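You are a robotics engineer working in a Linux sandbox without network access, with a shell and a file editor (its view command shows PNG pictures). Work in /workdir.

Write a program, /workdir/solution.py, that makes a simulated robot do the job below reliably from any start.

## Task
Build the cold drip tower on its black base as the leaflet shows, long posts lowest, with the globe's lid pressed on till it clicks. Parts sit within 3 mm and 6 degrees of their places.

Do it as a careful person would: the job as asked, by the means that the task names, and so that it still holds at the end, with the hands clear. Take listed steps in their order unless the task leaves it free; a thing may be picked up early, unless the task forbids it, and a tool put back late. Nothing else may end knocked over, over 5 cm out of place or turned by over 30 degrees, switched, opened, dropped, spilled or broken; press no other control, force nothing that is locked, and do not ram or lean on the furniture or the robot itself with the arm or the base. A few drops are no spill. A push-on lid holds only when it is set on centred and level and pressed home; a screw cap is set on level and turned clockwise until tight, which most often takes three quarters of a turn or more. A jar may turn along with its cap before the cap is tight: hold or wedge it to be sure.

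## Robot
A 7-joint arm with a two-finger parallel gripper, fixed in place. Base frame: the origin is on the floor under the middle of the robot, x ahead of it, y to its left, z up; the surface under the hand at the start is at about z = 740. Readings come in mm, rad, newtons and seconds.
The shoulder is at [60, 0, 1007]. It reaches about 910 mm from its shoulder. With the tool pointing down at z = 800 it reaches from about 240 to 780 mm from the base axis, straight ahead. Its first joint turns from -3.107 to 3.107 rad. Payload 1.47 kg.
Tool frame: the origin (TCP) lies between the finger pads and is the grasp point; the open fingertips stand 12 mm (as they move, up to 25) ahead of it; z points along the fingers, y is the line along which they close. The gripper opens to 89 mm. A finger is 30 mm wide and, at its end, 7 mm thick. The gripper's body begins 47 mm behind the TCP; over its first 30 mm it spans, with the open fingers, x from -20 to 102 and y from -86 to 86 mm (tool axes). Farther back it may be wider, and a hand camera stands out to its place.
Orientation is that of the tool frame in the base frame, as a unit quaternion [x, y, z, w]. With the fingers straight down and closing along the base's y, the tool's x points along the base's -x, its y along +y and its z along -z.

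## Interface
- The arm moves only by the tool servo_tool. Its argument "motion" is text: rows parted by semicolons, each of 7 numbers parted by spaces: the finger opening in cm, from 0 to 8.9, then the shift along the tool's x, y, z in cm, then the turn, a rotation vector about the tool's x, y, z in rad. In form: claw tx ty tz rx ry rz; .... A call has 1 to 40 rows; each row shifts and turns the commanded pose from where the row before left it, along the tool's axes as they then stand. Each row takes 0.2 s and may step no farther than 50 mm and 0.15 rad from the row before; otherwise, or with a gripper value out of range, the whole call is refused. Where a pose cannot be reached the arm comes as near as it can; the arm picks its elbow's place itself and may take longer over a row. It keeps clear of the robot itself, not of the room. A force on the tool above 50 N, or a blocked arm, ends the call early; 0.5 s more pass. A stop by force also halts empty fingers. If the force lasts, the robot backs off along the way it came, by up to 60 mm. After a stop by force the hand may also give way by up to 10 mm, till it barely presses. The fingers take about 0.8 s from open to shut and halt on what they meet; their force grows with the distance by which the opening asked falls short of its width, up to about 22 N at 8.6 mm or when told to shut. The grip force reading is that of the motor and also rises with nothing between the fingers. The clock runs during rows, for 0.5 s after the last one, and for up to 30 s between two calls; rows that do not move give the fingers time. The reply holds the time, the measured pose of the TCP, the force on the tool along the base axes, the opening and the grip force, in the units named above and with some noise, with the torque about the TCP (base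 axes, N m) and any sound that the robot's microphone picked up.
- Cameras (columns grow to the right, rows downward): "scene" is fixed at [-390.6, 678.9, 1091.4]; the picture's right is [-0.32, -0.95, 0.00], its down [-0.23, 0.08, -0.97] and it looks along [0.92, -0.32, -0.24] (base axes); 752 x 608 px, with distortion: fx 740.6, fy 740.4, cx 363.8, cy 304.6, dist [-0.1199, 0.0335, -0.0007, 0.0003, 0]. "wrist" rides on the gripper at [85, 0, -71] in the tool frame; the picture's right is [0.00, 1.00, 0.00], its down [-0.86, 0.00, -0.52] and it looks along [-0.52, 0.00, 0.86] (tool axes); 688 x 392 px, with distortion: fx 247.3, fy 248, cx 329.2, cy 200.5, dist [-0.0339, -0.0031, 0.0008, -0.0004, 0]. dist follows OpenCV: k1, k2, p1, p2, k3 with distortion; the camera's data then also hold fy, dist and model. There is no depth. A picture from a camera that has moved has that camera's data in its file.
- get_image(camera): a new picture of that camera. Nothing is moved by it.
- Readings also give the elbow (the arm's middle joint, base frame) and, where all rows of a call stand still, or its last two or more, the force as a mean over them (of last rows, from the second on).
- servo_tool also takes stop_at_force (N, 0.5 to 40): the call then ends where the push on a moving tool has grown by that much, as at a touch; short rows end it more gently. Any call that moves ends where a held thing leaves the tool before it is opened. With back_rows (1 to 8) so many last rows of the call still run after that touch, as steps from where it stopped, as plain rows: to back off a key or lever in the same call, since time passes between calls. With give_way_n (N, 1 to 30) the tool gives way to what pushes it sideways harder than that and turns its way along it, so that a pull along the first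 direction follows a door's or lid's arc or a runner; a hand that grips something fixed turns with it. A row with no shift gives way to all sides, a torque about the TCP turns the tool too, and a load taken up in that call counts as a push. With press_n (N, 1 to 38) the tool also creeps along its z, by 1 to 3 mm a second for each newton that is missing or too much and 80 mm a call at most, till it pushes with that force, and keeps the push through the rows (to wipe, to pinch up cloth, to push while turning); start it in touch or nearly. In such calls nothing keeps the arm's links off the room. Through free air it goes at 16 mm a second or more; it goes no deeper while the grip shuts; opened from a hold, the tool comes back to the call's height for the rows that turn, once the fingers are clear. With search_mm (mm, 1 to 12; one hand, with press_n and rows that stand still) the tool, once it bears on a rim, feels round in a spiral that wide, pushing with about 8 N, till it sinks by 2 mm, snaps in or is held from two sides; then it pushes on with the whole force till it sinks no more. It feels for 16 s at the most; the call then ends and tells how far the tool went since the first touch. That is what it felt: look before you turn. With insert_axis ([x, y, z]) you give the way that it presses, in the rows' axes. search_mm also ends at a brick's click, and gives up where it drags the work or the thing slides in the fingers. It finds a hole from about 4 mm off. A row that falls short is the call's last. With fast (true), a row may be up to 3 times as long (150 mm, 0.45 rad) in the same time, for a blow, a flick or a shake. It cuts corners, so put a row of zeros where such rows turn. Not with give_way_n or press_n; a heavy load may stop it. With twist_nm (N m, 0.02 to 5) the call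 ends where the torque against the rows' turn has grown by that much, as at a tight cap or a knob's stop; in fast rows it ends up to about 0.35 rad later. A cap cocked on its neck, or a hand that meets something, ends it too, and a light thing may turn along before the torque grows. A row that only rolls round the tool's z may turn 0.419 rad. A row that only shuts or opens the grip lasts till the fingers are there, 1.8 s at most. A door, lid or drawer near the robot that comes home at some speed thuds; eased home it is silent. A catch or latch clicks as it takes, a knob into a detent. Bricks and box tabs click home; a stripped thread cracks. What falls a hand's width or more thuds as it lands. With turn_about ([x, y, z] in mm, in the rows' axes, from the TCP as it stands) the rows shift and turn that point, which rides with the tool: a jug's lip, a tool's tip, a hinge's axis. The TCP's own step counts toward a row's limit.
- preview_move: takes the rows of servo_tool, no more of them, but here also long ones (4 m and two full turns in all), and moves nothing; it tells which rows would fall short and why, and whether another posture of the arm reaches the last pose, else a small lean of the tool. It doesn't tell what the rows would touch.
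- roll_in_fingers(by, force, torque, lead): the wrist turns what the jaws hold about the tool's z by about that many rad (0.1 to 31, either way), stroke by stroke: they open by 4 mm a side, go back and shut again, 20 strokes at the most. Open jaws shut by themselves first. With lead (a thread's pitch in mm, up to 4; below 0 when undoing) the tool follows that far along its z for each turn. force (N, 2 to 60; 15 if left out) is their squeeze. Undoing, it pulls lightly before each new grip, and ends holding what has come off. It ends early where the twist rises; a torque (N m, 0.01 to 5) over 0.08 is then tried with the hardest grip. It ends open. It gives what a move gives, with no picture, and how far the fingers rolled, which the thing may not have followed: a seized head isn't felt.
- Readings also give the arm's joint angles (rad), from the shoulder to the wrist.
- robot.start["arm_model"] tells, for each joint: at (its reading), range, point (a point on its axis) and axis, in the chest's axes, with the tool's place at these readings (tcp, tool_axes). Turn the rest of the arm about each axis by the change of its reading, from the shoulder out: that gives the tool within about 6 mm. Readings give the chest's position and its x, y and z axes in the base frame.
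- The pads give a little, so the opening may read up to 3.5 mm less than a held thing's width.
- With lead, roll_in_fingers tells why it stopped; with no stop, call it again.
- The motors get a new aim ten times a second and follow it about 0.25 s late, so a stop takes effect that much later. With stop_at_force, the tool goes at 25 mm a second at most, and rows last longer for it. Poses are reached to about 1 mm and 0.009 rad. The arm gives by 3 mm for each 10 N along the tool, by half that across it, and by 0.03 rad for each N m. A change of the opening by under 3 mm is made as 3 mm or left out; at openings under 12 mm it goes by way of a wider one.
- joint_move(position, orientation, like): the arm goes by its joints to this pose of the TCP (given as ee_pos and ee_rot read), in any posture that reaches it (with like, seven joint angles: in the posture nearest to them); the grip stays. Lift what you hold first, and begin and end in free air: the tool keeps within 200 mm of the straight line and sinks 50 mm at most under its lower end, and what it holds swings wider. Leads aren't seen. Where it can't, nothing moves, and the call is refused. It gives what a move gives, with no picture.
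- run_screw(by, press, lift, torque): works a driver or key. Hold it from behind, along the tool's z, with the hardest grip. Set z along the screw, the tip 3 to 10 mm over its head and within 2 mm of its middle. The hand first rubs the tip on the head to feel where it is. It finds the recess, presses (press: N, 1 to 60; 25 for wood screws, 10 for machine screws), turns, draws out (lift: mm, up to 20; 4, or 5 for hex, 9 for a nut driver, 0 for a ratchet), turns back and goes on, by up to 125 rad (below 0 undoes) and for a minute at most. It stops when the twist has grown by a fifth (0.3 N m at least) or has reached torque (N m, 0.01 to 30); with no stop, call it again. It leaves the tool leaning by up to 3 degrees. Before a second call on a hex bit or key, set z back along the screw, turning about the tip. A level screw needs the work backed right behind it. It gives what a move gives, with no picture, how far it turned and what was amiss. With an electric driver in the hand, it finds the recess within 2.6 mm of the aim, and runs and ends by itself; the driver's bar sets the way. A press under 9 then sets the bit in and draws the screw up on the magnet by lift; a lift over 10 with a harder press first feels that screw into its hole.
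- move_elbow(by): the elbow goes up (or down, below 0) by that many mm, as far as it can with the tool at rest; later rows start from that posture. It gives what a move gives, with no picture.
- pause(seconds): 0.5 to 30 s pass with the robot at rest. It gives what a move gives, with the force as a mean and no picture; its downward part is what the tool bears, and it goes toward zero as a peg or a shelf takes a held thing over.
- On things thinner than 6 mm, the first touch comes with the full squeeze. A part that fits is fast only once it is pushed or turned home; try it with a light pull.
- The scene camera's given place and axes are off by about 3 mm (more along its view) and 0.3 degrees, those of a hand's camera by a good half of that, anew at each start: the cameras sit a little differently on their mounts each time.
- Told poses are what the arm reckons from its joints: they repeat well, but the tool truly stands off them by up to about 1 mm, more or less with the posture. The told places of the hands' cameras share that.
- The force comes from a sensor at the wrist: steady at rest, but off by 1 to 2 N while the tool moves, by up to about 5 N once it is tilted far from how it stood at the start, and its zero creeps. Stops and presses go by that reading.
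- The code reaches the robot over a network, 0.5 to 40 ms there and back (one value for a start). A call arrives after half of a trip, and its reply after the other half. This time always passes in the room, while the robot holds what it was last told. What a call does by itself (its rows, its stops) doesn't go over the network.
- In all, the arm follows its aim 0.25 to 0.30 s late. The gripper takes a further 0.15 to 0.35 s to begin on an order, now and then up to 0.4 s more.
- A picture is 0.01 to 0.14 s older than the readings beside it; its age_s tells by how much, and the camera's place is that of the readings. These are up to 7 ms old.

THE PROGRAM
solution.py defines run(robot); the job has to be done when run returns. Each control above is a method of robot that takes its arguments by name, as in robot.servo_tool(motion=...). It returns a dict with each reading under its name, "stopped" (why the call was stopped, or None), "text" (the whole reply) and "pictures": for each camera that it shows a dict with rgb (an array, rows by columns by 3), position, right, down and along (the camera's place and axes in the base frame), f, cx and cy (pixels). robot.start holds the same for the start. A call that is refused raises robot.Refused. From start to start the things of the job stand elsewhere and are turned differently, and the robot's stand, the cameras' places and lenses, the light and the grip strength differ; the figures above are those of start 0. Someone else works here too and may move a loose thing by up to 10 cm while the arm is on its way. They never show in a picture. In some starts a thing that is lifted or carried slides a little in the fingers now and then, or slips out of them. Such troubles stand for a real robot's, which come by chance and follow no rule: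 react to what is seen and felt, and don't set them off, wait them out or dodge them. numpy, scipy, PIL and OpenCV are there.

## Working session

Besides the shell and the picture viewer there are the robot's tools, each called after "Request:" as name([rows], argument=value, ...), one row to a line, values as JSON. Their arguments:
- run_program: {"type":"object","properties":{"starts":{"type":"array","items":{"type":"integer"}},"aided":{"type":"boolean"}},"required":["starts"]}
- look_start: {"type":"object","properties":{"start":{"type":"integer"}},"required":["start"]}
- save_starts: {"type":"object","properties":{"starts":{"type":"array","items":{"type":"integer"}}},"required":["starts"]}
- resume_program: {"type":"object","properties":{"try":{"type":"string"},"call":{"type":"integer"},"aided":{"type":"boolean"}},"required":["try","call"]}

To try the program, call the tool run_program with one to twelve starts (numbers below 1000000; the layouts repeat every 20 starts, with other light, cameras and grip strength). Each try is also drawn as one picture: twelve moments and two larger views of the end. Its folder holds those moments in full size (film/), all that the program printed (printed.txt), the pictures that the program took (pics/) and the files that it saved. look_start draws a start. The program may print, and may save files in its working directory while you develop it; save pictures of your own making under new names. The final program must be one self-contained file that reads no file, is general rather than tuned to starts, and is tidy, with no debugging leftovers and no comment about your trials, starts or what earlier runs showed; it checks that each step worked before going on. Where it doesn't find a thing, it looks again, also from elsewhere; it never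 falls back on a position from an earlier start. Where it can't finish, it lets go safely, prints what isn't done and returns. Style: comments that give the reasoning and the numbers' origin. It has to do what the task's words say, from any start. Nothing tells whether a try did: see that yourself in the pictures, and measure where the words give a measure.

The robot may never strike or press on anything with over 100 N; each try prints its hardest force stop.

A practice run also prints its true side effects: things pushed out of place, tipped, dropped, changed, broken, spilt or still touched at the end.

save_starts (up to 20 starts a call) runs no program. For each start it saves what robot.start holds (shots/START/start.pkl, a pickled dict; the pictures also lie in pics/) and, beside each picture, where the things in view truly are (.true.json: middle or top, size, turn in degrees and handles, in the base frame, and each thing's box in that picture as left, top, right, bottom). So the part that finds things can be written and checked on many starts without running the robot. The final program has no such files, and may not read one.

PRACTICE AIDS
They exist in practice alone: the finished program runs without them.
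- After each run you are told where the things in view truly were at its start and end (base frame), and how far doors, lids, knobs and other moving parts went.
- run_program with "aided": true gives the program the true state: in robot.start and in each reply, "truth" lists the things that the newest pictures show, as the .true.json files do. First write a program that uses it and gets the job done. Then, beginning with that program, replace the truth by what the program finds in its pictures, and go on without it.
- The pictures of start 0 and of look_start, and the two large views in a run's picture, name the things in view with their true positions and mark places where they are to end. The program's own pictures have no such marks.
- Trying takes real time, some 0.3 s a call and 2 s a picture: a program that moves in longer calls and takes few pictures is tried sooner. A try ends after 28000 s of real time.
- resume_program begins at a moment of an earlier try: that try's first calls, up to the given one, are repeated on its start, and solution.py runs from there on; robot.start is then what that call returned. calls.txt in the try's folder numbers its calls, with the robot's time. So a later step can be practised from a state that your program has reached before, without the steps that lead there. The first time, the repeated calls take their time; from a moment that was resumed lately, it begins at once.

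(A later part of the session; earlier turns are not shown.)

```bash
cd /workdir; cat src/00_head.py src/10_parts.py src/20_see.py
```

```text
"""Builds the cold drip tower in the leaflet's order.

The parts are found by their colours in the wrist camera's pictures and measured by fitting their
outlines. For each part a grasp is chosen that is in reach and clear of all else, both where the part
stands and at the tower. Each part is set down by touch and then checked by its depth and by sight.
Lengths are in mm, angles in rad and forces in N.
"""
import functools

import cv2
import numpy as np
from scipy import ndimage, signal
from scipy.spatial.transform import Rotation

BENCH = 740.0                              # height of the bench top, from the task
SHOULDER = np.array([60.0, 0.0, 1007.0])   # from the task
UP = np.array([0.0, 0.0, 1.0])


class Trouble(Exception):
    """A step did not work out; the text says what was seen or felt."""


def unit(v):
    return v / np.maximum(np.linalg.norm(v, axis=-1, keepdims=True), 1e-9)


def turn(vector):
    return Rotation.from_rotvec(vector).as_matrix()


def turn_z(angle):
    return turn(np.multiply.outer(angle, UP))


def turn_between(a, b):
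    """The shortest turn that takes direction a to direction b, as a rotation vector."""
    axis = np.cross(a, b)
    size = np.linalg.norm(axis)
    return axis / size * np.arctan2(size, a @ b) if size > 1e-9 else np.array([np.pi * (a @ b < 0), 0, 0])


def wrap(angle, period=2 * np.pi):
    return (angle + period / 2) % period - period / 2


def ramp(x, zero, one):
    return np.clip((x - zero) / (one - zero), 0, 1)


def level(angle):
    """The level direction at this angle from the x axis."""
    return np.stack([np.cos(angle), np.sin(angle), np.zeros_like(angle, float)], -1)


def flat_gap(a, b):
    return float(np.hypot(a[0] - b[0], a[1] - b[1]))


def without(things, *gone):
    return [thing for thing in things if thing not in gone]


# ------------------------------------------------------------------------------------------ the parts

class Shape:
    """A turned solid. Its cut lists (radius, height) corners, out from the middle of the foot, up the
    outside and back in. A detail is a further (cut, stuff) that stands at each of the three post places.
    Below the height bare the solid is bare steel."""

    PAD, CELL = 80.0, 0.5

    def __init__(self, stuff, cut, detail=None, bare=0):
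        self.stuff, self.bare, self.keyed = stuff, bare, detail is not None
        self.cut = np.array(cut, float)
        self.radius, self.height = self.cut.max(0)
        self.pieces = [(self.cut[self.cut[:, 1] >= bare], stuff, np.zeros(3))]
        if bare:
            self.pieces += [(self.cut[self.cut[:, 1] <= bare], 'steel', np.zeros(3))]
        if detail:
            self.pieces += [(np.array(detail[0], float), detail[1], place) for place in POST_PLACES]
        # A table of the signed distance over radius and height serves for sight lines and for clearances.
        grid = np.stack(np.meshgrid(np.arange(0, self.radius + self.PAD, self.CELL),
                                    np.arange(-self.PAD, self.height + self.PAD, self.CELL), indexing='ij'), -1)
        distance = np.full(grid.shape[:2], np.inf)
        inside = np.zeros(grid.shape[:2], bool)
        for a, b in zip(self.cut, np.roll(self.cut, -1, 0)):
            if (a[0] == 0 and b[0] == 0) or (a == b).all():
                continue
            share = np.clip((grid - a) @ (b - a) / ((b - a) @ (b - a)), 0, 1)
            distance = np.minimum(distance, np.linalg.norm(grid - a - share[..., None] * (b - a), axis=-1))
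            if a[1] != b[1]:
                crossing = a[0] + (grid[..., 1] - a[1]) * (b[0] - a[0]) / (b[1] - a[1])
                inside ^= ((a[1] > grid[..., 1]) != (b[1] > grid[..., 1])) & (crossing > grid[..., 0])
        self.table = np.where(inside, -distance, distance).astype(np.float32)

    def distance(self, points):
        """Signed distance of points given in the shape's own axes; far ones come out as PAD or more."""
        i = np.sqrt(points[..., 0] ** 2 + points[..., 1] ** 2) / self.CELL + 0.5
        j = (points[..., 2] + self.PAD) / self.CELL + 0.5
        return self.table[np.minimum(i, self.table.shape[0] - 1).astype(int),
                          np.clip(j, 0, self.table.shape[1] - 1).astype(int)]

    def skin(self, step):
        """Points about a step apart all over the surface."""
        rings = []
        for a, b in zip(self.cut[:-1], self.cut[1:]):
            for radius, height in np.linspace(a, b, int(np.linalg.norm(b - a) / step) + 2)[:-1]:
                angles = np.linspace(0, 2 * np.pi, int(2 * np.pi * radius / step) + 1, endpoint=False)
                rings.append(radius * level(angles + height) + height * UP)
        return np.concatenate(rings)


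class Block:
    """A box that stands on the middle of its foot, with 46 mm holes at these places in its top."""

    stuff = 'wood'

    def __init__(self, length, width, height, holes=()):
        self.pieces = [(np.array([(30.0, 0), (23, 0), (23, -10)]), None, place) for place in holes]
        self.half = np.array([length, width, height]) / 2
        self.radius, self.height = np.hypot(length, width) / 2, height

    def distance(self, points):
        x, y, z = np.moveaxis(np.abs(points - self.half[2] * UP) - self.half, -1, 0)
        outside = np.sqrt(np.maximum(x, 0) ** 2 + np.maximum(y, 0) ** 2 + np.maximum(z, 0) ** 2)
        return outside + np.minimum(np.maximum(np.maximum(x, y), z), 0)


def post_cut(body, length):
    return [(0, 0), (8.9, 0), (8.9, body), (4, body), (3.8, length - 1.5), (2.4, length), (0, length)]


# All sizes were measured on the parts of the kit. Hollows that no finger enters are left filled.
POST_PLACES = 56 * level(np.radians([0, 120, 240]))
RACK_HOLES = np.array([[-45.0, 0, 34], [45.0, 0, 34]])
SHAPES = {
    'base': Shape('black', [(0, 0), (80, 0), (80, 13.2), (77.2, 16), (0, 16)],
                  ([(4, 16), (3.8, 26.5), (2.4, 28), (0, 28)], 'brass')),
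    'carafe': Shape('glass', [(0, 0), (31, 0), (33.2, 7), (33, 35.4), (21.8, 54), (21.8, 74), (0, 74)]),
    'long post': Shape('brass', post_cut(96, 119)),
    'short post': Shape('brass', post_cut(70, 82)),
    'plate': Shape('walnut', [(22.5, 0), (70.8, 0), (71, 12), (22.5, 12), (22.5, 0)],
                   ([(8, 12), (4.5, 12), (4.5, 0)], None)),
    'cylinder': Shape('glass', [(0, 0), (3.6, 0), (3.8, 6), (21.2, 13.5), (21.3, 28), (26.8, 28), (27, 74),
                                (24.6, 74), (24.6, 31), (0, 31)]),
    'disc': Shape('steel', [(0, 0), (23, 0), (23.2, 3), (3, 3), (3, 23), (5.8, 23), (5.8, 35), (0, 35)]),
    'spreader': Shape('copper', [(0, 0), (23, 0), (23, 6), (27.5, 6), (27.9, 16), (0, 16)]),
    'globe': Shape('glass', [(0, 0), (3.8, 0), (4, 6), (20.5, 7), (21.4, 17), (27.6, 24.5), (32.5, 31.4), (35.8, 39.2),
                             (37.1, 47), (36, 57), (32.4, 67), (24.4, 76), (24.5, 96), (0, 96)]),
    'lid': Shape('walnut', [(4, 0), (21, 0), (21, 6), (25.5, 6), (25.8, 18), (4.3, 18), (4, 0)]),
    'rod': Shape('brass', [(0, 0), (1, 0), (3, 5), (3, 82), (8.8, 82), (8.8, 96), (0, 96)], bare=82),
    'rod stand': Shape('wood', [(0, 0), (16, 0), (16, 8), (9.3, 8), (9, 48), (0, 48)]),
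    'post stand': Shape('wood', [(0, 0), (38, 0), (38, 10), (4, 10), (4, 22), (0, 22)]),   # one post's share of the board
    'rack': Block(190, 85, 34, RACK_HOLES),
    'leaflet': Block(440, 10, 310),
}


class Thing:
    """A shape at a place: foot is the middle of its foot, and the columns of axes are its own axes."""

    def __init__(self, kind, foot, axes=None):
        self.kind, self.shape = kind, SHAPES[kind]
        self.foot = np.array(foot, float)
        self.axes = np.eye(3) if axes is None else np.array(axes, float)

    @property
    def axis(self):
        return self.axes[:, 2]

    @property
    def middle(self):
        return self.foot + self.axis * self.shape.height / 2

    @property
    def heart(self):
        """The middle of the part of it that has its colour."""
        return self.foot + self.axis * (self.shape.bare + self.shape.height) / 2

    @property
    def tilt(self):
        return float(np.arccos(np.clip(self.axis[2], -1, 1)))

    @property
    def yaw(self):
        return float(np.arctan2(self.axes[1, 0], self.axes[0, 0]))

    @property
    def span(self):
        """Radius of a ball round the middle that holds all of the thing."""
        return float(np.hypot(self.shape.radius, self.shape.height / 2))

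    def place(self, points):
        return self.foot + points @ self.axes.T

    def distance(self, points):
        return self.shape.distance((points - self.foot) @ self.axes)

    def shift(self, step):
        """Moves by step[:3] and turns about the middle by step[3:]."""
        middle = self.middle + step[:3]
        self.axes = turn(step[3:]) @ self.axes
        self.foot = middle - self.axis * self.shape.height / 2

    def copy(self, lift=0.0):
        return Thing(self.kind, self.foot + lift * UP, self.axes)


# ------------------------------------------------------------------------------------------- the hand

def fingertip(opening):
    """How far the fingertips stand ahead of the TCP; the fingers swing on links 54.7 mm long."""
    return float(np.sqrt(54.7 ** 2 - (opening / 2 - 9.5) ** 2) - 29.4)


def hand_blocks(opening):
    """The hand as blocks of 2 x 2 x 2 corners in tool axes, the two fingers' four blocks each coming first.
    Each is given by its x range and by (inner y, outer y, z) at its front and at its back."""
    half, tip = opening / 2, fingertip(opening)
    elbow_y, elbow_z = np.interp(opening, [0, 18, 50, 89], [51, 59, 73, 86]), tip - np.interp(opening, [0, 18, 50, 89], [60, 63, 73, 78])
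    finger = [(-15, 15, (half, half + 7, tip), (half, half + 7, tip - 11)),
              (-15, 15, (half, half + 13, tip - 11), (half, half + 13, tip - 38)),
              (-17, 17, (half + 1, half + 20, tip - 38), (half + 1, half + 24, tip - 52)),
              (-17, 17, (half + 4, half + 24, tip - 45), (30, elbow_y, elbow_z))]
    finger += [(x0, x1, (-a[0], -a[1], a[2]), (-b[0], -b[1], b[2])) for x0, x1, a, b in finger]
    rest = [(-20, 20, (-elbow_y, elbow_y, min(elbow_z, -47)), (-60, 60, -100)),   # the links' roots
            (-26, 26, (-53, 53, -47), (-53, 53, -90)),                             # the body
            (-38, 38, (-53, 53, -90), (-45, 45, -175)),
            (-56, -30, (-15, 15, -78), (-15, 15, -120)),                           # its connector
            (77, 112, (-14, 14, -60), (-14, 14, -100)),                            # the camera
            (30, 100, (-14, 14, -95), (-14, 14, -150))]                            # and its bracket
    return np.array([[[[(x, end[side], end[2]) for side in (0, 1)] for end in (front, back)] for x in (x0, x1)]
                     for x0, x1, front, back in finger + rest], float)


def block_skin(corners, step):
    """Points about a step apart on the faces of one such block."""
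    points = corners
    for axis in range(3):
        low, high = np.take(points, 0, axis), np.take(points, 1, axis)
        points = np.linspace(low, high, int(np.linalg.norm(high - low, axis=-1).max() / step) + 2, axis=axis)
    outer = np.ones(points.shape[:3], bool)
    outer[1:-1, 1:-1, 1:-1] = False
    return points[outer]


# ------------------------------------------------------------------------------------------- pictures

class Camera:
    """What all pictures of one camera share: how it truly sits on its mount, and its view of the bench wood."""

    def __init__(self):
        self.offset = np.zeros(6)   # shift and turn from the told place, in the camera's own axes
        self.wood = None

    def wood_colour(self, logs):
        """The log colour of the bench wood. The tint holds for a whole run, the brightness does not."""
        logs = logs[::3, ::3].reshape(-1, 3)
        tint = np.c_[logs[:, 0] - logs[:, 1], logs[:, 1] - logs[:, 2]]
        middle, spread = ((0.19, 0.55), (0.16, 0.32)) if self.wood is None else (-np.diff(self.wood), (0.04, 0.07))
        wood = logs[(np.abs(tint - middle) < spread).all(1) & (logs[:, 1] > np.log(70))]
        if len(wood) < 0.05 * len(logs):
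            return np.log([170.0, 145.0, 98.0]) if self.wood is None else self.wood
        colour = np.median(wood, 0)
        return colour if self.wood is None else self.wood + np.mean(colour - self.wood)


class View:
    """One picture, with its colours taken relative to the bench wood so that the light drops out."""

    def __init__(self, picture, camera, hand=None):
        self.camera = camera
        self.told_place = np.array(picture['position'], float)
        self.told_axes = Rotation.from_matrix(np.array([picture['right'], picture['down'], picture['along']]).T).as_matrix()
        self.focal = np.array([picture['f'], picture.get('fy', picture['f'])])
        self.centre = np.array([picture['cx'], picture['cy']])
        self.dist = np.array(picture.get('dist', [0] * 5), float)
        self.size = np.array(picture['rgb'].shape[1::-1])
        self.offset = None

        rgb = cv2.GaussianBlur(picture['rgb'].astype(np.float32), (0, 0), 0.7) + 4
        self.wood = camera.wood_colour(np.log(rgb))
        rgb /= np.exp(self.wood).astype(np.float32)
        # Edges are sought in mixes that are linear in the colour, so that blur does not shift them. Each mix
        # is scaled by about twice what the wood's own grain gives: redness, warmth, lightness.
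        self.mixes = rgb @ np.array([[1 / 0.03, -1.35 / 0.03, 0.35 / 0.03], [0, 1 / 0.08, -1 / 0.08],
                                     [0.33 / 0.15] * 3], np.float32).T
        # In log colours grey lies at a warmth of -0.31 from the wood, and redness is 0 for both of them.
        logs = np.log(rgb)
        light, warm = logs[..., 1], logs[..., 1] - logs[..., 2]
        red = logs[..., 0] - logs[..., 1] - 0.35 * warm
        grey = ramp(warm, -0.1, -0.2) * ramp(np.abs(red), 0.08, 0.04)
        # Glass is greener than the bench, whose warmer planks are a little green too, but never as green as paint.
        tint = red + np.interp(warm, [-0.25, -0.1, 0, 0.15], [0, -0.012, 0, 0.05])
        stuffs = {'glass': ramp(tint, -0.015, -0.05) * ramp(red, -0.24, -0.18) * ramp(warm, 0.2, 0.1) * ramp(light, -1.1, -0.8),
                  'walnut': ramp(red, 0.04, 0.1) * ramp(red, 0.34, 0.26) * ramp(light, -0.05, -0.25),
                  'copper': ramp(red, 0.16, 0.3),
                  'brass': ramp(warm, 0.18, 0.36) * ramp(red, 0.16, 0.08),
                  'steel': grey * ramp(light, -0.75, -0.55),
                  'black': grey * ramp(light, -0.35, -0.55),
                  'wood': ramp(np.abs(red), 0.06, 0.035) * ramp(np.abs(warm), 0.17, 0.1) * ramp(light, -0.9, -0.6)}
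        self.stuffs = {name: (255 * share).astype(np.uint8) for name, share in stuffs.items()}
        self.open = np.full(light.shape, 255, np.uint8)   # where the hand is not in the way
        if hand is not None:
            self.mask_hand(*hand)

    def mask_hand(self, tcp, tool, opening):
        for corners in hand_blocks(opening)[:10]:
            pixels, ahead = self.project(tcp + block_skin(corners, 8) @ tool.T, margin=-300)
            if ahead.sum() > 2:
                cv2.fillConvexPoly(self.open, cv2.convexHull(pixels[ahead].astype(np.int32)), 0)
        self.open = cv2.erode(self.open, np.ones((9, 9), np.uint8))

    def centre_on_fingers(self, tcp, tool, opening):
        """Shifts the camera sideways so that the fingers lie evenly about the tool's middle. What they hold is
        then seen where it is reckoned to be, and its seat is measured against that."""
        across = np.arange(-60, 60.1, 0.25)
        points = np.stack(np.broadcast_arrays(15.0, across, fingertip(opening) - np.arange(3, 36, 2)[:, None]), -1)
        light = np.log(np.maximum(sample(self.mixes, self.project(tcp + points @ tool.T)[0])[..., 2], 0.1))
        slopes = np.diff(light, axis=1) * (np.abs(np.abs(across[1:]) - opening / 2 - 7) < 11)
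        # An edge and its mirror image have opposite slopes, so folding them shows twice the middle's offset.
        folded = signal.fftconvolve(slopes, slopes, axes=1).sum(0)
        near = folded[len(folded) // 2 - 16:len(folded) // 2 + 17]
        self.camera.offset = self.camera.offset - [(np.argmin(near) - 16) * 0.25 / 2, 0, 0, 0, 0, 0]

    def pose(self):
        """The camera's place and axes with its mount's error taken out."""
        if self.offset is not self.camera.offset:
            self.offset = self.camera.offset
            self.corrected = (self.told_place + self.told_axes @ self.offset[:3], self.told_axes @ turn(self.offset[3:]))
        return self.corrected

    def project(self, points, margin=2):
        """The pixels of points, and which of them fall in the picture."""
        place, axes = self.pose()
        local = ((points - place) @ axes).astype(np.float32)
        depth = np.maximum(local[..., 2], 1e-3)
        x, y = np.clip(local[..., 0] / depth, -3, 3), np.clip(local[..., 1] / depth, -3, 3)
        k1, k2, p1, p2, k3 = self.dist.tolist()
        r2 = x * x + y * y
        gain = 1 + r2 * (k1 + r2 * (k2 + r2 * k3))
        u = (x * gain + 2 * p1 * x * y + p2 * (r2 + 2 * x * x)) * float(self.focal[0]) + float(self.centre[0])
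        v = (y * gain + p1 * (r2 + 2 * y * y) + 2 * p2 * x * y) * float(self.focal[1]) + float(self.centre[1])
        # Far off the axis the lens model folds back into the picture, hence the bound on r2.
        seen = (r2 < 4) & (u > margin) & (v > margin) & (u < self.size[0] - 1 - margin) & (v < self.size[1] - 1 - margin)
        return np.stack([u, v], -1), seen

    def shows(self, points):
        """Which of the points are in the picture and not behind the hand."""
        pixels, seen = self.project(points)
        return seen & (sample(self.open, pixels) > 200)

    def silhouette(self, thing, from_height=0):
        """Where in the picture a turned thing is, as a mask of zeros and ones."""
        mask = np.zeros(self.open.shape, np.uint8)
        cut = thing.shape.cut[thing.shape.cut[:, 1] >= from_height]
        rings = cut[:, None, :1] * level(np.linspace(0, 2 * np.pi, 24, endpoint=False)) + cut[:, None, 1:] * UP
        pixels, seen = self.project(thing.place(rings), margin=-300)
        pixels = (pixels * 8).astype(np.int32)
        for i in np.flatnonzero(seen[:-1].all(1) & seen[1:].all(1)):
            cv2.fillConvexPoly(mask, cv2.convexHull(pixels[i:i + 2].reshape(-1, 2)), 1, shift=3)
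        if cut[0, 0] > 10 and seen.all():   # what shows through a plate's hole
            ends = [cv2.fillConvexPoly(np.zeros_like(mask), pixels[i], 1, shift=3) for i in (0, -2)]
            mask[(ends[0] & ends[1]) > 0] = 0
        return mask

    def telling(self, stuff):
        """How much each pixel says on whether this stuff is there: glass shows its tint only before wood,
        and other stuffs lose theirs behind glass."""
        if stuff == 'glass':
            return cv2.min(cv2.add(self.stuffs['glass'], self.stuffs['wood']), self.open)
        return cv2.min(255 - self.stuffs['glass'] // 2, self.open)


def sample(layer, pixels):
    """Bilinear samples of a picture at an array of pixels of any shape."""
    flat = pixels.reshape(-1, 2)
    padded = np.zeros(((len(flat) // 1024 + 1) * 1024, 2), np.float32)
    padded[:len(flat)] = flat
    values = cv2.remap(layer, padded.reshape(-1, 1024, 2), None, cv2.INTER_LINEAR, borderMode=cv2.BORDER_REPLICATE)
    return values.reshape((-1,) + layer.shape[2:])[:len(flat)].reshape(pixels.shape[:-1] + layer.shape[2:])


# ----------------------------------------------------------------------------------- fitting outlines

def cut_outline(cut, eye, step):
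    """Edge points of one turned piece as seen from eye, in its own axes: the points, the edge's direction,
    the way out of the solid, and whether the edge is a border against the background or only a crease."""
    runs = np.diff(cut, axis=0)
    normals = unit(runs[:, ::-1] * [1, -1])
    away, bearing = max(np.hypot(eye[0], eye[1]), 1e-6), np.arctan2(eye[1], eye[0])
    found = []
    for (radius, height), before, after in zip(cut[1:-1], normals[:-1], normals[1:]):
        bend = before[0] * after[1] - before[1] * after[0]
        if radius == 0 or bend <= 0:
            continue
        out = level(np.linspace(0, 2 * np.pi, max(10, int(2 * np.pi * radius / step)), endpoint=False))
        facing = [n[0] * (out @ eye - radius) + n[1] * (eye[2] - height) > 0 for n in (before, after)]
        border = facing[0] != facing[1]
        keep = border | (facing[0] & facing[1] & (bend > 0.9))
        both = before + after
        found.append((radius * out[keep] + height * UP, np.cross(UP, out[keep]), both[0] * out[keep] + both[1] * UP, border[keep]))
    for start, run, normal in zip(cut, runs, normals):
        if normal[0] < 0.05:
            continue
        cosine = (start[0] - normal[1] * (eye[2] - start[1]) / normal[0]) / away
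        count = int(np.linalg.norm(run) / step)
        if abs(cosine) < 1 and count:
            radii, heights = (start + (np.arange(count)[:, None] + 0.5) / count * run).T
            for out in level(bearing + np.array([1, -1]) * np.arccos(cosine)):
                found.append((np.outer(radii, out) + np.outer(heights, UP), np.tile(run[0] * out + run[1] * UP, (count, 1)),
                              np.tile(normal[0] * out + normal[1] * UP, (count, 1)), np.ones(count, bool)))
    return [np.concatenate(column) for column in zip(*found)] if found else None


def hidden(points, eye, things):
    """Which of the points lie behind one of the things."""
    lengths = np.linalg.norm(eye - points, axis=1)
    ways = (eye - points) / lengths[:, None]
    blocked = np.zeros(len(points), bool)
    for thing in things:
        nearest = np.einsum('ij,ij->i', thing.middle - points, ways)
        inside = thing.span ** 2 - np.sum((thing.middle - points) ** 2, 1) + nearest ** 2
        rays = np.flatnonzero((inside > 0) & (nearest > -thing.span) & ~blocked)
        if len(rays):
            chord = np.sqrt(inside[rays])
            along = np.linspace(np.maximum(nearest[rays] - chord, 1), np.clip(nearest[rays] + chord, 1, lengths[rays]), 40, axis=1)
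            blocked[rays] = thing.distance(points[rays, None] + along[..., None] * ways[rays, None]).min(1) < -0.3
    return blocked


class Edges:
    """For one thing in one view: the points of its outline, and the picture's edges across each of them."""

    def __init__(self, thing, view, others, reach):
        eye = view.pose()[0]
        scale = np.linalg.norm(thing.middle - eye) / view.focal[0]
        blockers = [thing] + [other for other in others if other is not thing and other.shape.stuff != 'glass']
        parts = []
        for cut, stuff, place in thing.shape.pieces:
            found = cut_outline(cut, (eye - thing.foot) @ thing.axes - place, max(3.5 * scale, 2.0))
            if found is not None:
                parts.append(self.search(thing, view, stuff, thing.place(found[0] + place), found[1] @ thing.axes.T,
                                         found[2] @ thing.axes.T, found[3], blockers, reach))
        self.points, self.across, self.pixel, self.offsets, self.strengths = (np.concatenate(c) for c in zip(*parts))

    @staticmethod
    def search(thing, view, stuff, points, along, outward, border, blockers, reach):
        eye, axes = view.pose()
        sight = points - eye
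        across = unit(np.cross(along, sight))
        across *= np.sign(np.einsum('ij,ij->i', across, outward))[:, None]
        keep = view.shows(points)
        keep[keep] = ~hidden(points[keep] + 0.6 * (across + unit(outward))[keep], eye, blockers)
        points, across, sight, border = points[keep], across[keep], sight[keep], border[keep]
        # Half-pixel steps across the edge, each the mean of three samples along it.
        pixel = (sight @ axes[:, 2]) / view.focal[0]
        steps = np.arange(-2 * reach - 5, 2 * reach + 6) / 2
        lines = points[:, None] + steps[:, None] * (pixel[:, None] * across)[:, None]
        beside = (pixel[:, None] * unit(np.cross(sight, across)))[:, None]
        pixels = view.project(np.stack([lines - 1.2 * beside, lines, lines + 1.2 * beside]))[0]
        mixes = sample(view.mixes, pixels).mean(0)
        change = mixes[:, 4:] - mixes[:, :-4]
        if stuff == 'glass':
            # Glass makes whatever lies behind it greener, so only a rise in redness outward counts in full.
            change[..., 0] *= np.where(border[:, None] & (change[..., 0] < 0), 0.3, 1.3)
        slope = np.linalg.norm(change, axis=-1)[:, 2:-2]
        before, here, after = slope[:, :-2], slope[:, 1:-1], slope[:, 2:]
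        peak = (here > before) & (here >= after) & (sample(view.open, pixels[1])[:, 5:-5] > 200)
        offsets = steps[5:-5] + 0.25 * peak * (before - after) / np.minimum(before - 2 * here + after, -1e-6)
        strengths = peak * here ** 3 / (here ** 3 + 1.0)
        if stuff is not None:
            # An edge counts for more where the part's own colour ends at it.
            share = sample(view.stuffs[stuff], pixels).mean(0) / 255
            ends = np.clip(0.45 + 0.55 * (share[:, :-10] - share[:, 10:]) + 0.2 * share[:, :-10], 0.1, 1)
            strengths *= np.where(border[:, None], ends, 0.3)
        else:
            strengths *= 0.6
        return points, across, pixel, offsets, strengths

    def rates(self, pivot):
        """How many pixels each point moves across its edge for a shift, and for a turn about the pivot."""
        return np.c_[self.across, np.cross(self.points - pivot, self.across)] / self.pixel[:, None]

    def pull(self, moved, window):
        """Each point's miss to the edges within about a window of it, and how sure that is."""
        miss = self.offsets - moved[:, None]
        weights = self.strengths * np.exp(-0.5 * (miss / window) ** 2)
        total = weights.sum(1)
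        return (weights * miss).sum(1) / (total + 1e-9), np.minimum(total, 1)


def freedom(sideways=0.0, upward=0.0, tilt=0.0, yaw=0.0):
    """The motions that a fit may make, as columns scaled by how far off each is likely to be."""
    spreads = np.array([sideways, sideways, upward, tilt, tilt, yaw])
    return np.diag(spreads)[:, spreads > 0]


def fit(jobs, views, others, reaches=(8, 4, 3), mount=None):
    """Moves each (thing, freedom) of jobs so that its outline falls on the edges in the views. With mount,
    a freedom too, the views' camera is corrected as well. Gives each thing's share of outline on an edge."""
    sizes = [free.shape[1] for _, free in jobs] + [0 if mount is None else mount.shape[1]]
    slots = np.split(np.arange(sum(sizes)), np.cumsum(sizes)[:-1])
    total = np.zeros(sum(sizes))
    for reach in reaches:
        terms = []
        for index, (thing, free) in enumerate(jobs):
            for view in views:
                if not view.project(thing.middle, margin=-40)[1]:
                    continue
                edges = Edges(thing, view, others, reach)
                rates = np.zeros((len(edges.points), len(total)))
                rates[:, slots[index]] = edges.rates(thing.middle) @ free
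                if mount is not None:
                    eye, axes = view.pose()
                    rates[:, slots[-1]] = -edges.rates(eye) @ np.kron(np.eye(2), axes) @ mount
                terms.append((index, edges, rates))
        step = np.zeros(len(total))
        for window in np.geomspace(reach / 2, 0.8, 6):
            # Neighbouring points err together, so each counts as if it were good to 2 pixels only.
            normal, right = 4 * np.eye(len(total)), -4 * (total + step)
            for _, edges, rates in terms:
                miss, sure = edges.pull(rates @ step, window)
                normal += (rates.T * sure) @ rates
                right += (rates.T * sure) @ miss
            step += np.linalg.solve(normal, right)
        total += step
        for (thing, free), slot in zip(jobs, slots):
            thing.shift(free @ step[slot])
        if mount is not None:
            views[0].camera.offset = views[0].camera.offset + mount @ step[slots[-1]]
    support = np.zeros((len(jobs), 2))
    for index, edges, rates in terms:
        support[index] += edges.pull(rates @ step, 1.0)[1].sum(), len(rates)
    return support[:, 0] / np.maximum(support[:, 1], 20)
```

```bash
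cd /workdir; cat src/30_find.py
```

```text
# ------------------------------------------------------------------------------------- finding things

CELL = 4.0   # of the maps of the bench

# How each kind can come to rest, as (tilt in degrees, height of its lowest point over the bench). Posts stand
# on a 10 mm board, the rod 6 mm up in its stand, and glass may sit in the rack, on a plate or lean on something.
RESTS = {
    'base': [(0, 0)], 'plate': [(0, 0)],
    'long post': [(0, 10)], 'short post': [(0, 10)], 'rod': [(0, 6)],
    'lid': [(0, 0)], 'spreader': [(0, 0)], 'disc': [(0, 0)],
    'carafe': [(0, 0), (90, 0)],
    'cylinder': [(0, 0), (0, 6), (25, 0), (70, 0)],
    'globe': [(0, 0), (0, 13), (25, 0), (59, 0)],
}
# The further rests of parts that have been dropped or knocked.
FALLEN = {'long post': [(0, 0), (90, 0)], 'short post': [(0, 0), (90, 0)], 'rod': [(86, 0)], 'disc': [(61, 0)]}


def vote(views, stuff, points):
    """The share of the views that show this stuff at each point."""
    yes, asked = np.zeros(points.shape[:-1]), np.full(points.shape[:-1], 0.1 * len(views))
    for view in views:
        pixels, seen = view.project(points)
        weight = seen * (sample(view.telling(stuff), pixels) / 255)
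        yes += np.minimum(sample(view.stuffs[stuff], pixels) / 255, weight)
        asked += weight
    return yes / asked


def bench_map(centre, half):
    """A square grid of points on the bench."""
    steps = np.arange(-half, half + CELL / 2, CELL)
    x, y = np.meshgrid(centre[0] + steps, centre[1] + steps, indexing='ij')
    return np.stack([x, y, np.full_like(x, BENCH)], -1)


def peaks(score, apart, least, most):
    """The cells of a map's highest separate peaks."""
    tops = np.argwhere((score == ndimage.maximum_filter(score, 2 * int(apart / CELL) + 1)) & (score > least))
    return [tuple(cell) for cell in sorted(tops, key=lambda cell: -score[tuple(cell)])[:most]]


def round_mean(layer, radius):
    size = 2 * int(radius / CELL) + 1
    disc = cv2.getStructuringElement(cv2.MORPH_ELLIPSE, (size, size)).astype(float)
    return cv2.filter2D(layer, -1, disc / disc.sum(), borderType=cv2.BORDER_CONSTANT)


def likeness(thing, views, others):
    """From 0 to 1, how well the thing's silhouette and the patch of its colour cover each other."""
    both, either = 0.0, 100.0
    for view in views:
        if not view.project(thing.middle)[1]:
            continue
        eye = view.pose()[0]
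        away = np.linalg.norm(thing.heart - eye)
        own = view.silhouette(thing, thing.shape.bare)
        rim = cv2.dilate(own, np.ones((3, 3), np.uint8), iterations=int(7 * view.focal[0] / away) + 1)
        x, y, w, h = cv2.boundingRect(rim)
        box = np.s_[y:y + h, x:x + w]
        weight = view.telling(thing.shape.stuff)[box] / 255.0 * rim[box]
        for other in others:
            if other is thing or other.shape.stuff == 'wood':
                continue
            apart = np.linalg.norm(np.cross(unit(thing.middle - eye), other.middle - eye))
            if apart < other.span + thing.span * np.linalg.norm(other.middle - eye) / away:
                covered = view.silhouette(other, other.shape.bare)[box] > 0
                if np.linalg.norm(other.middle - eye) < away and other.shape.stuff != 'glass':
                    weight[covered] = 0
                elif other.shape.stuff == thing.shape.stuff:
                    weight[covered & (own[box] == 0)] = 0
        colour = np.minimum(view.stuffs[thing.shape.stuff][box] / 255.0, weight)
        both += (colour * own[box]).sum()
        either += np.where(own[box], weight, colour).sum()
    return both / either


def presence(thing, views, others):
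    """From 0 to 1, how well both the edges and the colours in the views speak for a thing just where it is."""
    sure = [edges.pull(np.zeros(len(edges.points)), 1.2)[1] for edges in (Edges(thing, view, others, 2) for view in views)]
    return float(np.sqrt(sum(map(np.sum, sure)) / max(sum(map(len, sure)), 20) * likeness(thing, views, others)))


def overlaps(thing, other):
    """Whether two things would fill much of the same room."""
    if np.linalg.norm(thing.middle - other.middle) > thing.span + other.span:
        return False
    depth = -other.distance(thing.place(thing.shape.skin(8))).min()
    return depth > min(7, other.shape.radius / 3) or np.linalg.norm(thing.middle - other.middle) < 15


def find_yaw(thing, views):
    """Turns a base or plate so that its three pins or holes fall where the ring through them changes colour."""
    angles = np.radians(np.arange(0, 360, 2))
    ring = thing.foot + 56 * level(angles) + (24 if thing.kind == 'base' else 12) * UP
    change = np.zeros(len(angles))
    for view in views:
        seen = view.shows(ring)
        if seen.sum() > 40:
            mixes = sample(view.mixes, view.project(ring)[0])
            around = ndimage.median_filter(mixes, (15, 1), mode='wrap')
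            change += seen * np.minimum(np.linalg.norm(mixes - around, axis=1), 3)
    thing.axes = turn_z(angles[np.argmax(ndimage.uniform_filter1d(change.reshape(3, -1).sum(0), 3, mode='wrap'))])


def find_shaft(rod, views, tilts):
    """Turns a rod about its knob to where a thin line of steel leaves that at one of these tilts, if there is one."""
    axes = np.array([turn(tilt * level(np.radians(np.arange(0, 360, 2)))) for tilt in tilts])
    knob = rod.heart
    steel = vote(views, 'steel', knob - np.arange(15, 80, 4)[:, None] * axes[:, :, None, :, 2]).mean(-1)
    line = steel - ndimage.median_filter(steel, (1, 25), mode='wrap')   # broad grey, such as paper, drops out
    if line.max() > 0.3:
        rod.axes = axes[np.unravel_index(np.argmax(line), line.shape)]
        rod.foot += knob - rod.heart
    return line.max() > 0.3


def settle(thing, views, others, reaches=(8, 4, 3)):
    """Fits a thing that rests somewhere, and gives the share of its outline that lies on edges."""
    if thing.shape.stuff == 'glass':
        support = fit([(thing, freedom(5, 3, 0.15))], views, others, reaches)[0]
        if thing.tilt > 0.1:   # glass on its 8 mm spout falls over before it leans this far
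            return support
        thing.shift(np.r_[0, 0, 0, turn_between(thing.axis, UP)])
        rest = min((BENCH + lift for tilt, lift in RESTS[thing.kind] if not tilt), key=lambda z: abs(z - thing.foot[2]))
        known = abs(rest - thing.foot[2]) < 5
        thing.foot[2] = rest if known else thing.foot[2]
        return fit([(thing, freedom(3, 0 if known else 2))], views, others, (4, 3))[0]
    if thing.tilt > 0.1:
        return fit([(thing, freedom(5, 2, 0.05, 0.2))], views, others, reaches)[0]
    return fit([(thing, freedom(5, 0, 0, 0.05 * thing.shape.keyed))], views, others, reaches)[0]


def rated(thing, views, others):
    """Fits a thing and gives it a score from 0 to 1."""
    thing.score = np.sqrt(settle(thing, views, others) * likeness(thing, views, others))
    return thing


def with_best_lean(globe, views, others):
    """The globe's ball shows far better than its neck, so all leans about the ball are tried, 10 degrees apart."""
    leans = [tilt * level(bearing) for tilt in np.radians(np.arange(10, 70, 10))
             for bearing in np.arange(0, 2 * np.pi, np.radians(10) / np.sin(tilt))]
    trials = [Thing(globe.kind, globe.foot + 47 * (globe.axis - axes[:, 2]), axes) for axes in turn(leans)]
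    trial = rated(max(trials, key=lambda trial: likeness(trial, views, others)), views, others)
    return max(rated(globe, views, others), trial, key=lambda thing: thing.score)


def candidates(kind, rests, views, grid, allowed, others, most):
    """Fitted poses of this kind, each with a score, at so many of the spots that show its colour."""
    shape = SHAPES[kind]
    marks = shape.skin(shape.radius / 2.5)
    marks = marks[marks[:, 2] >= shape.bare]
    heart = marks.mean(0)
    marks = (marks[::len(marks) // 70 + 1] - heart) * 0.93
    poses = []   # for each rest: the axes that it can have, and the height of the heart
    for tilt, lift in rests:
        axes = turn(np.radians(tilt) * level(np.linspace(0, 2 * np.pi, 16 if tilt else 1, endpoint=False)))
        poses.append((axes, BENCH + lift - ((shape.skin(5) - heart) @ axes[0].T)[:, 2].min()))
    score = np.zeros(allowed.shape)
    for height in {round(height / 10) * 10 for _, height in poses}:
        layer = np.zeros(allowed.shape)
        layer[allowed] = vote(views, shape.stuff, grid[allowed] + (height - BENCH) * UP)
        for other in others:
            if other.shape.stuff == shape.stuff:
                layer[other.distance(grid + (height - BENCH) * UP) < 4] = 0
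        score = np.maximum(score, round_mean(layer, shape.radius))
    nudges = (bench_map([0, 0], 12) - BENCH * UP).reshape(-1, 3)
    found = []
    for cell in peaks(score * allowed, max(shape.radius, 20), 0.15, most):
        trials = []
        for axes, height in poses:
            hearts = grid[cell] + (height - BENCH) * UP + nudges[::1 if len(axes) == 1 else 2]
            shares = vote(views, shape.stuff, hearts[:, None, None] + marks @ axes.transpose(0, 2, 1)).mean(-1)
            best = shares.max(0)
            bearings = np.flatnonzero((best >= np.roll(best, 1)) & (best >= np.roll(best, -1)))
            for j in bearings[np.argsort(-best[bearings])][:2]:
                trials.append((best[j], Thing(kind, hearts[np.argmax(shares[:, j])] - axes[j] @ heart, axes[j])))
        for share, thing in trials:
            if share > max(0.2, max(share for share, _ in trials) - 0.12):
                if shape.keyed:
                    settle(thing, views, others, (8,))
                    find_yaw(thing, views)
                if shape.bare and thing.tilt > 0.1 and not find_shaft(thing, views, [thing.tilt]):
                    continue
                found.append(rated(thing, views, others))
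    return found


# Kinds that could be taken for one another are sought together. Large parts come before the small ones of the
# same colour, and glass, which is the faintest, comes last.
GROUPS = [['base'], ['plate'], ['long post', 'short post'], ['rod'], ['lid'], ['spreader'], ['disc'],
          ['carafe', 'cylinder', 'globe']]


def find_parts(wanted, views, grid, allowed, known, fallen=False, floor=0.0):
    """Finds the wanted kinds, each as often as it is listed, clear of the known things."""
    bases = [thing for thing in known if thing.kind == 'base']

    def rank(thing):
        """The kit is laid out within about 450 mm of its base; what stands farther off may be other people's."""
        return thing.score * (1 - 0.4 * ramp(flat_gap(thing.foot, bases[0].foot), 480, 650) if bases else 1)

    found = []
    for group in GROUPS:
        missing = [kind for kind in wanted if kind in group]
        pool = []
        for kind in dict.fromkeys(missing):
            rests = [(tilt, floor + lift) for tilt, lift in RESTS[kind] + FALLEN.get(kind, []) * fallen]
            pool += candidates(kind, rests, views, grid, allowed, known + found, 2 * len(missing) + 2)
        for thing in sorted(pool, key=rank, reverse=True):
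            if rank(thing) > 0.3 and thing.kind in missing and not any(
                    overlaps(thing, other) for other in known + found if other.shape.stuff != 'wood'):
                missing.remove(thing.kind)
                found.append(thing)
    return [with_best_lean(thing, views, without(known + found, thing)) if thing.kind == 'globe' else thing for thing in found]


def best_match(template, angles, allowed):
    """The score, cell and angle at which a template fits best. template(u, v, angle) gives pairs of a map and
    its weights, for offsets u along and v across the angle."""
    offsets = bench_map([0, 0], 260) - BENCH * UP
    best = (-np.inf, None, None)
    for angle in angles:
        pairs = template(offsets @ level(angle), offsets @ level(angle + np.pi / 2), angle)
        score = sum(cv2.filter2D(layer.astype(np.float32), -1, weights.astype(np.float32), borderType=cv2.BORDER_CONSTANT)
                    for layer, weights in pairs)
        cell = np.unravel_index(np.argmax(np.where(allowed, score, -np.inf)), score.shape)
        best = max(best, (score[cell], cell, angle), key=lambda match: match[0])
    return best


def find_bench(views, grid):
    """The cells of the map that are on the bench: all that its largest patch of wood encloses."""
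    wood = ndimage.binary_opening(round_mean(vote(views, 'wood', grid), 10) > 0.55, iterations=3)
    labels, count = ndimage.label(wood)
    if not count:
        return wood
    cells = np.argwhere(labels == 1 + np.argmax(np.bincount(labels.ravel())[1:]))
    return cv2.fillConvexPoly(np.zeros(wood.shape, np.uint8), cv2.convexHull(cells[:, ::-1].astype(np.int32)), 1) > 0


def find_leaflets(views, grid, bench):
    """Leaflets stand on a straight foot with white behind it and wood before it, and lean back by 30 degrees."""
    wood = vote(views, 'wood', grid)
    white = ndimage.grey_closing(vote(views, 'steel', grid), 9) * (1 - wood)
    leaflets = []

    def template(u, v, _):
        along = np.abs(u) < 210
        behind, before = along & (v > 0) & (v < 50), along & (v < 0) & (v > -30)
        ends = (np.abs(np.abs(u) - 230) < 20) & (v > 0) & (v < 50)
        return [(white, (behind * 1.0 - before - ends) / behind.sum()), (wood, -1.0 * behind / behind.sum())]

    allowed = ndimage.binary_erosion(bench, iterations=8)   # the grey floor behind the bench's edge looks much the same
    for _ in range(2):
        score, cell, angle = best_match(template, np.radians(np.arange(0, 360, 5)), allowed)
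        if score < 0.3:
            break
        score, cell, angle = best_match(template, angle + np.radians(np.arange(-3, 4)), allowed)
        leaflets.append(Thing('leaflet', grid[cell], turn_z(angle) @ turn([-np.radians(28), 0, 0])))
        allowed &= np.linalg.norm(grid - grid[cell], axis=-1) > 400
    return leaflets


def find_rack(views, grid, allowed):
    """The rack is wood on wood, so it is known by the edges of its top and of its two holes."""
    top = grid + SHAPES['rack'].height * UP
    slopes, count = np.zeros((2,) + allowed.shape), np.zeros(allowed.shape)
    for view in views:
        pixels, seen = view.project(top)
        seen = ndimage.binary_erosion(seen & (sample(view.open, pixels) > 200))
        light = sample(view.mixes, pixels)[..., 2]
        slopes += seen * np.tanh(np.array(np.gradient(light)) / 0.6)
        count += seen
    slopes /= count + 1

    def template(u, v, angle):
        # The top is lighter than the shadow round it and in its holes.
        holes = np.hypot(np.abs(u) - 45, v) - 23
        lit = ramp(np.minimum(np.minimum(95 - np.abs(u), 42.5 - np.abs(v)), holes), -3, 3)
        weights = np.array(np.gradient(lit)) * np.where(holes < 10, 2, 1)
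        return zip(slopes, weights / np.abs(weights).sum())

    score, cell, angle = best_match(template, np.radians(np.arange(0, 180, 5)), allowed)
    score, cell, angle = best_match(template, angle + np.radians(np.arange(-3, 4)), allowed)
    return [Thing('rack', grid[cell], turn_z(angle))] if score > 0.2 else []
```

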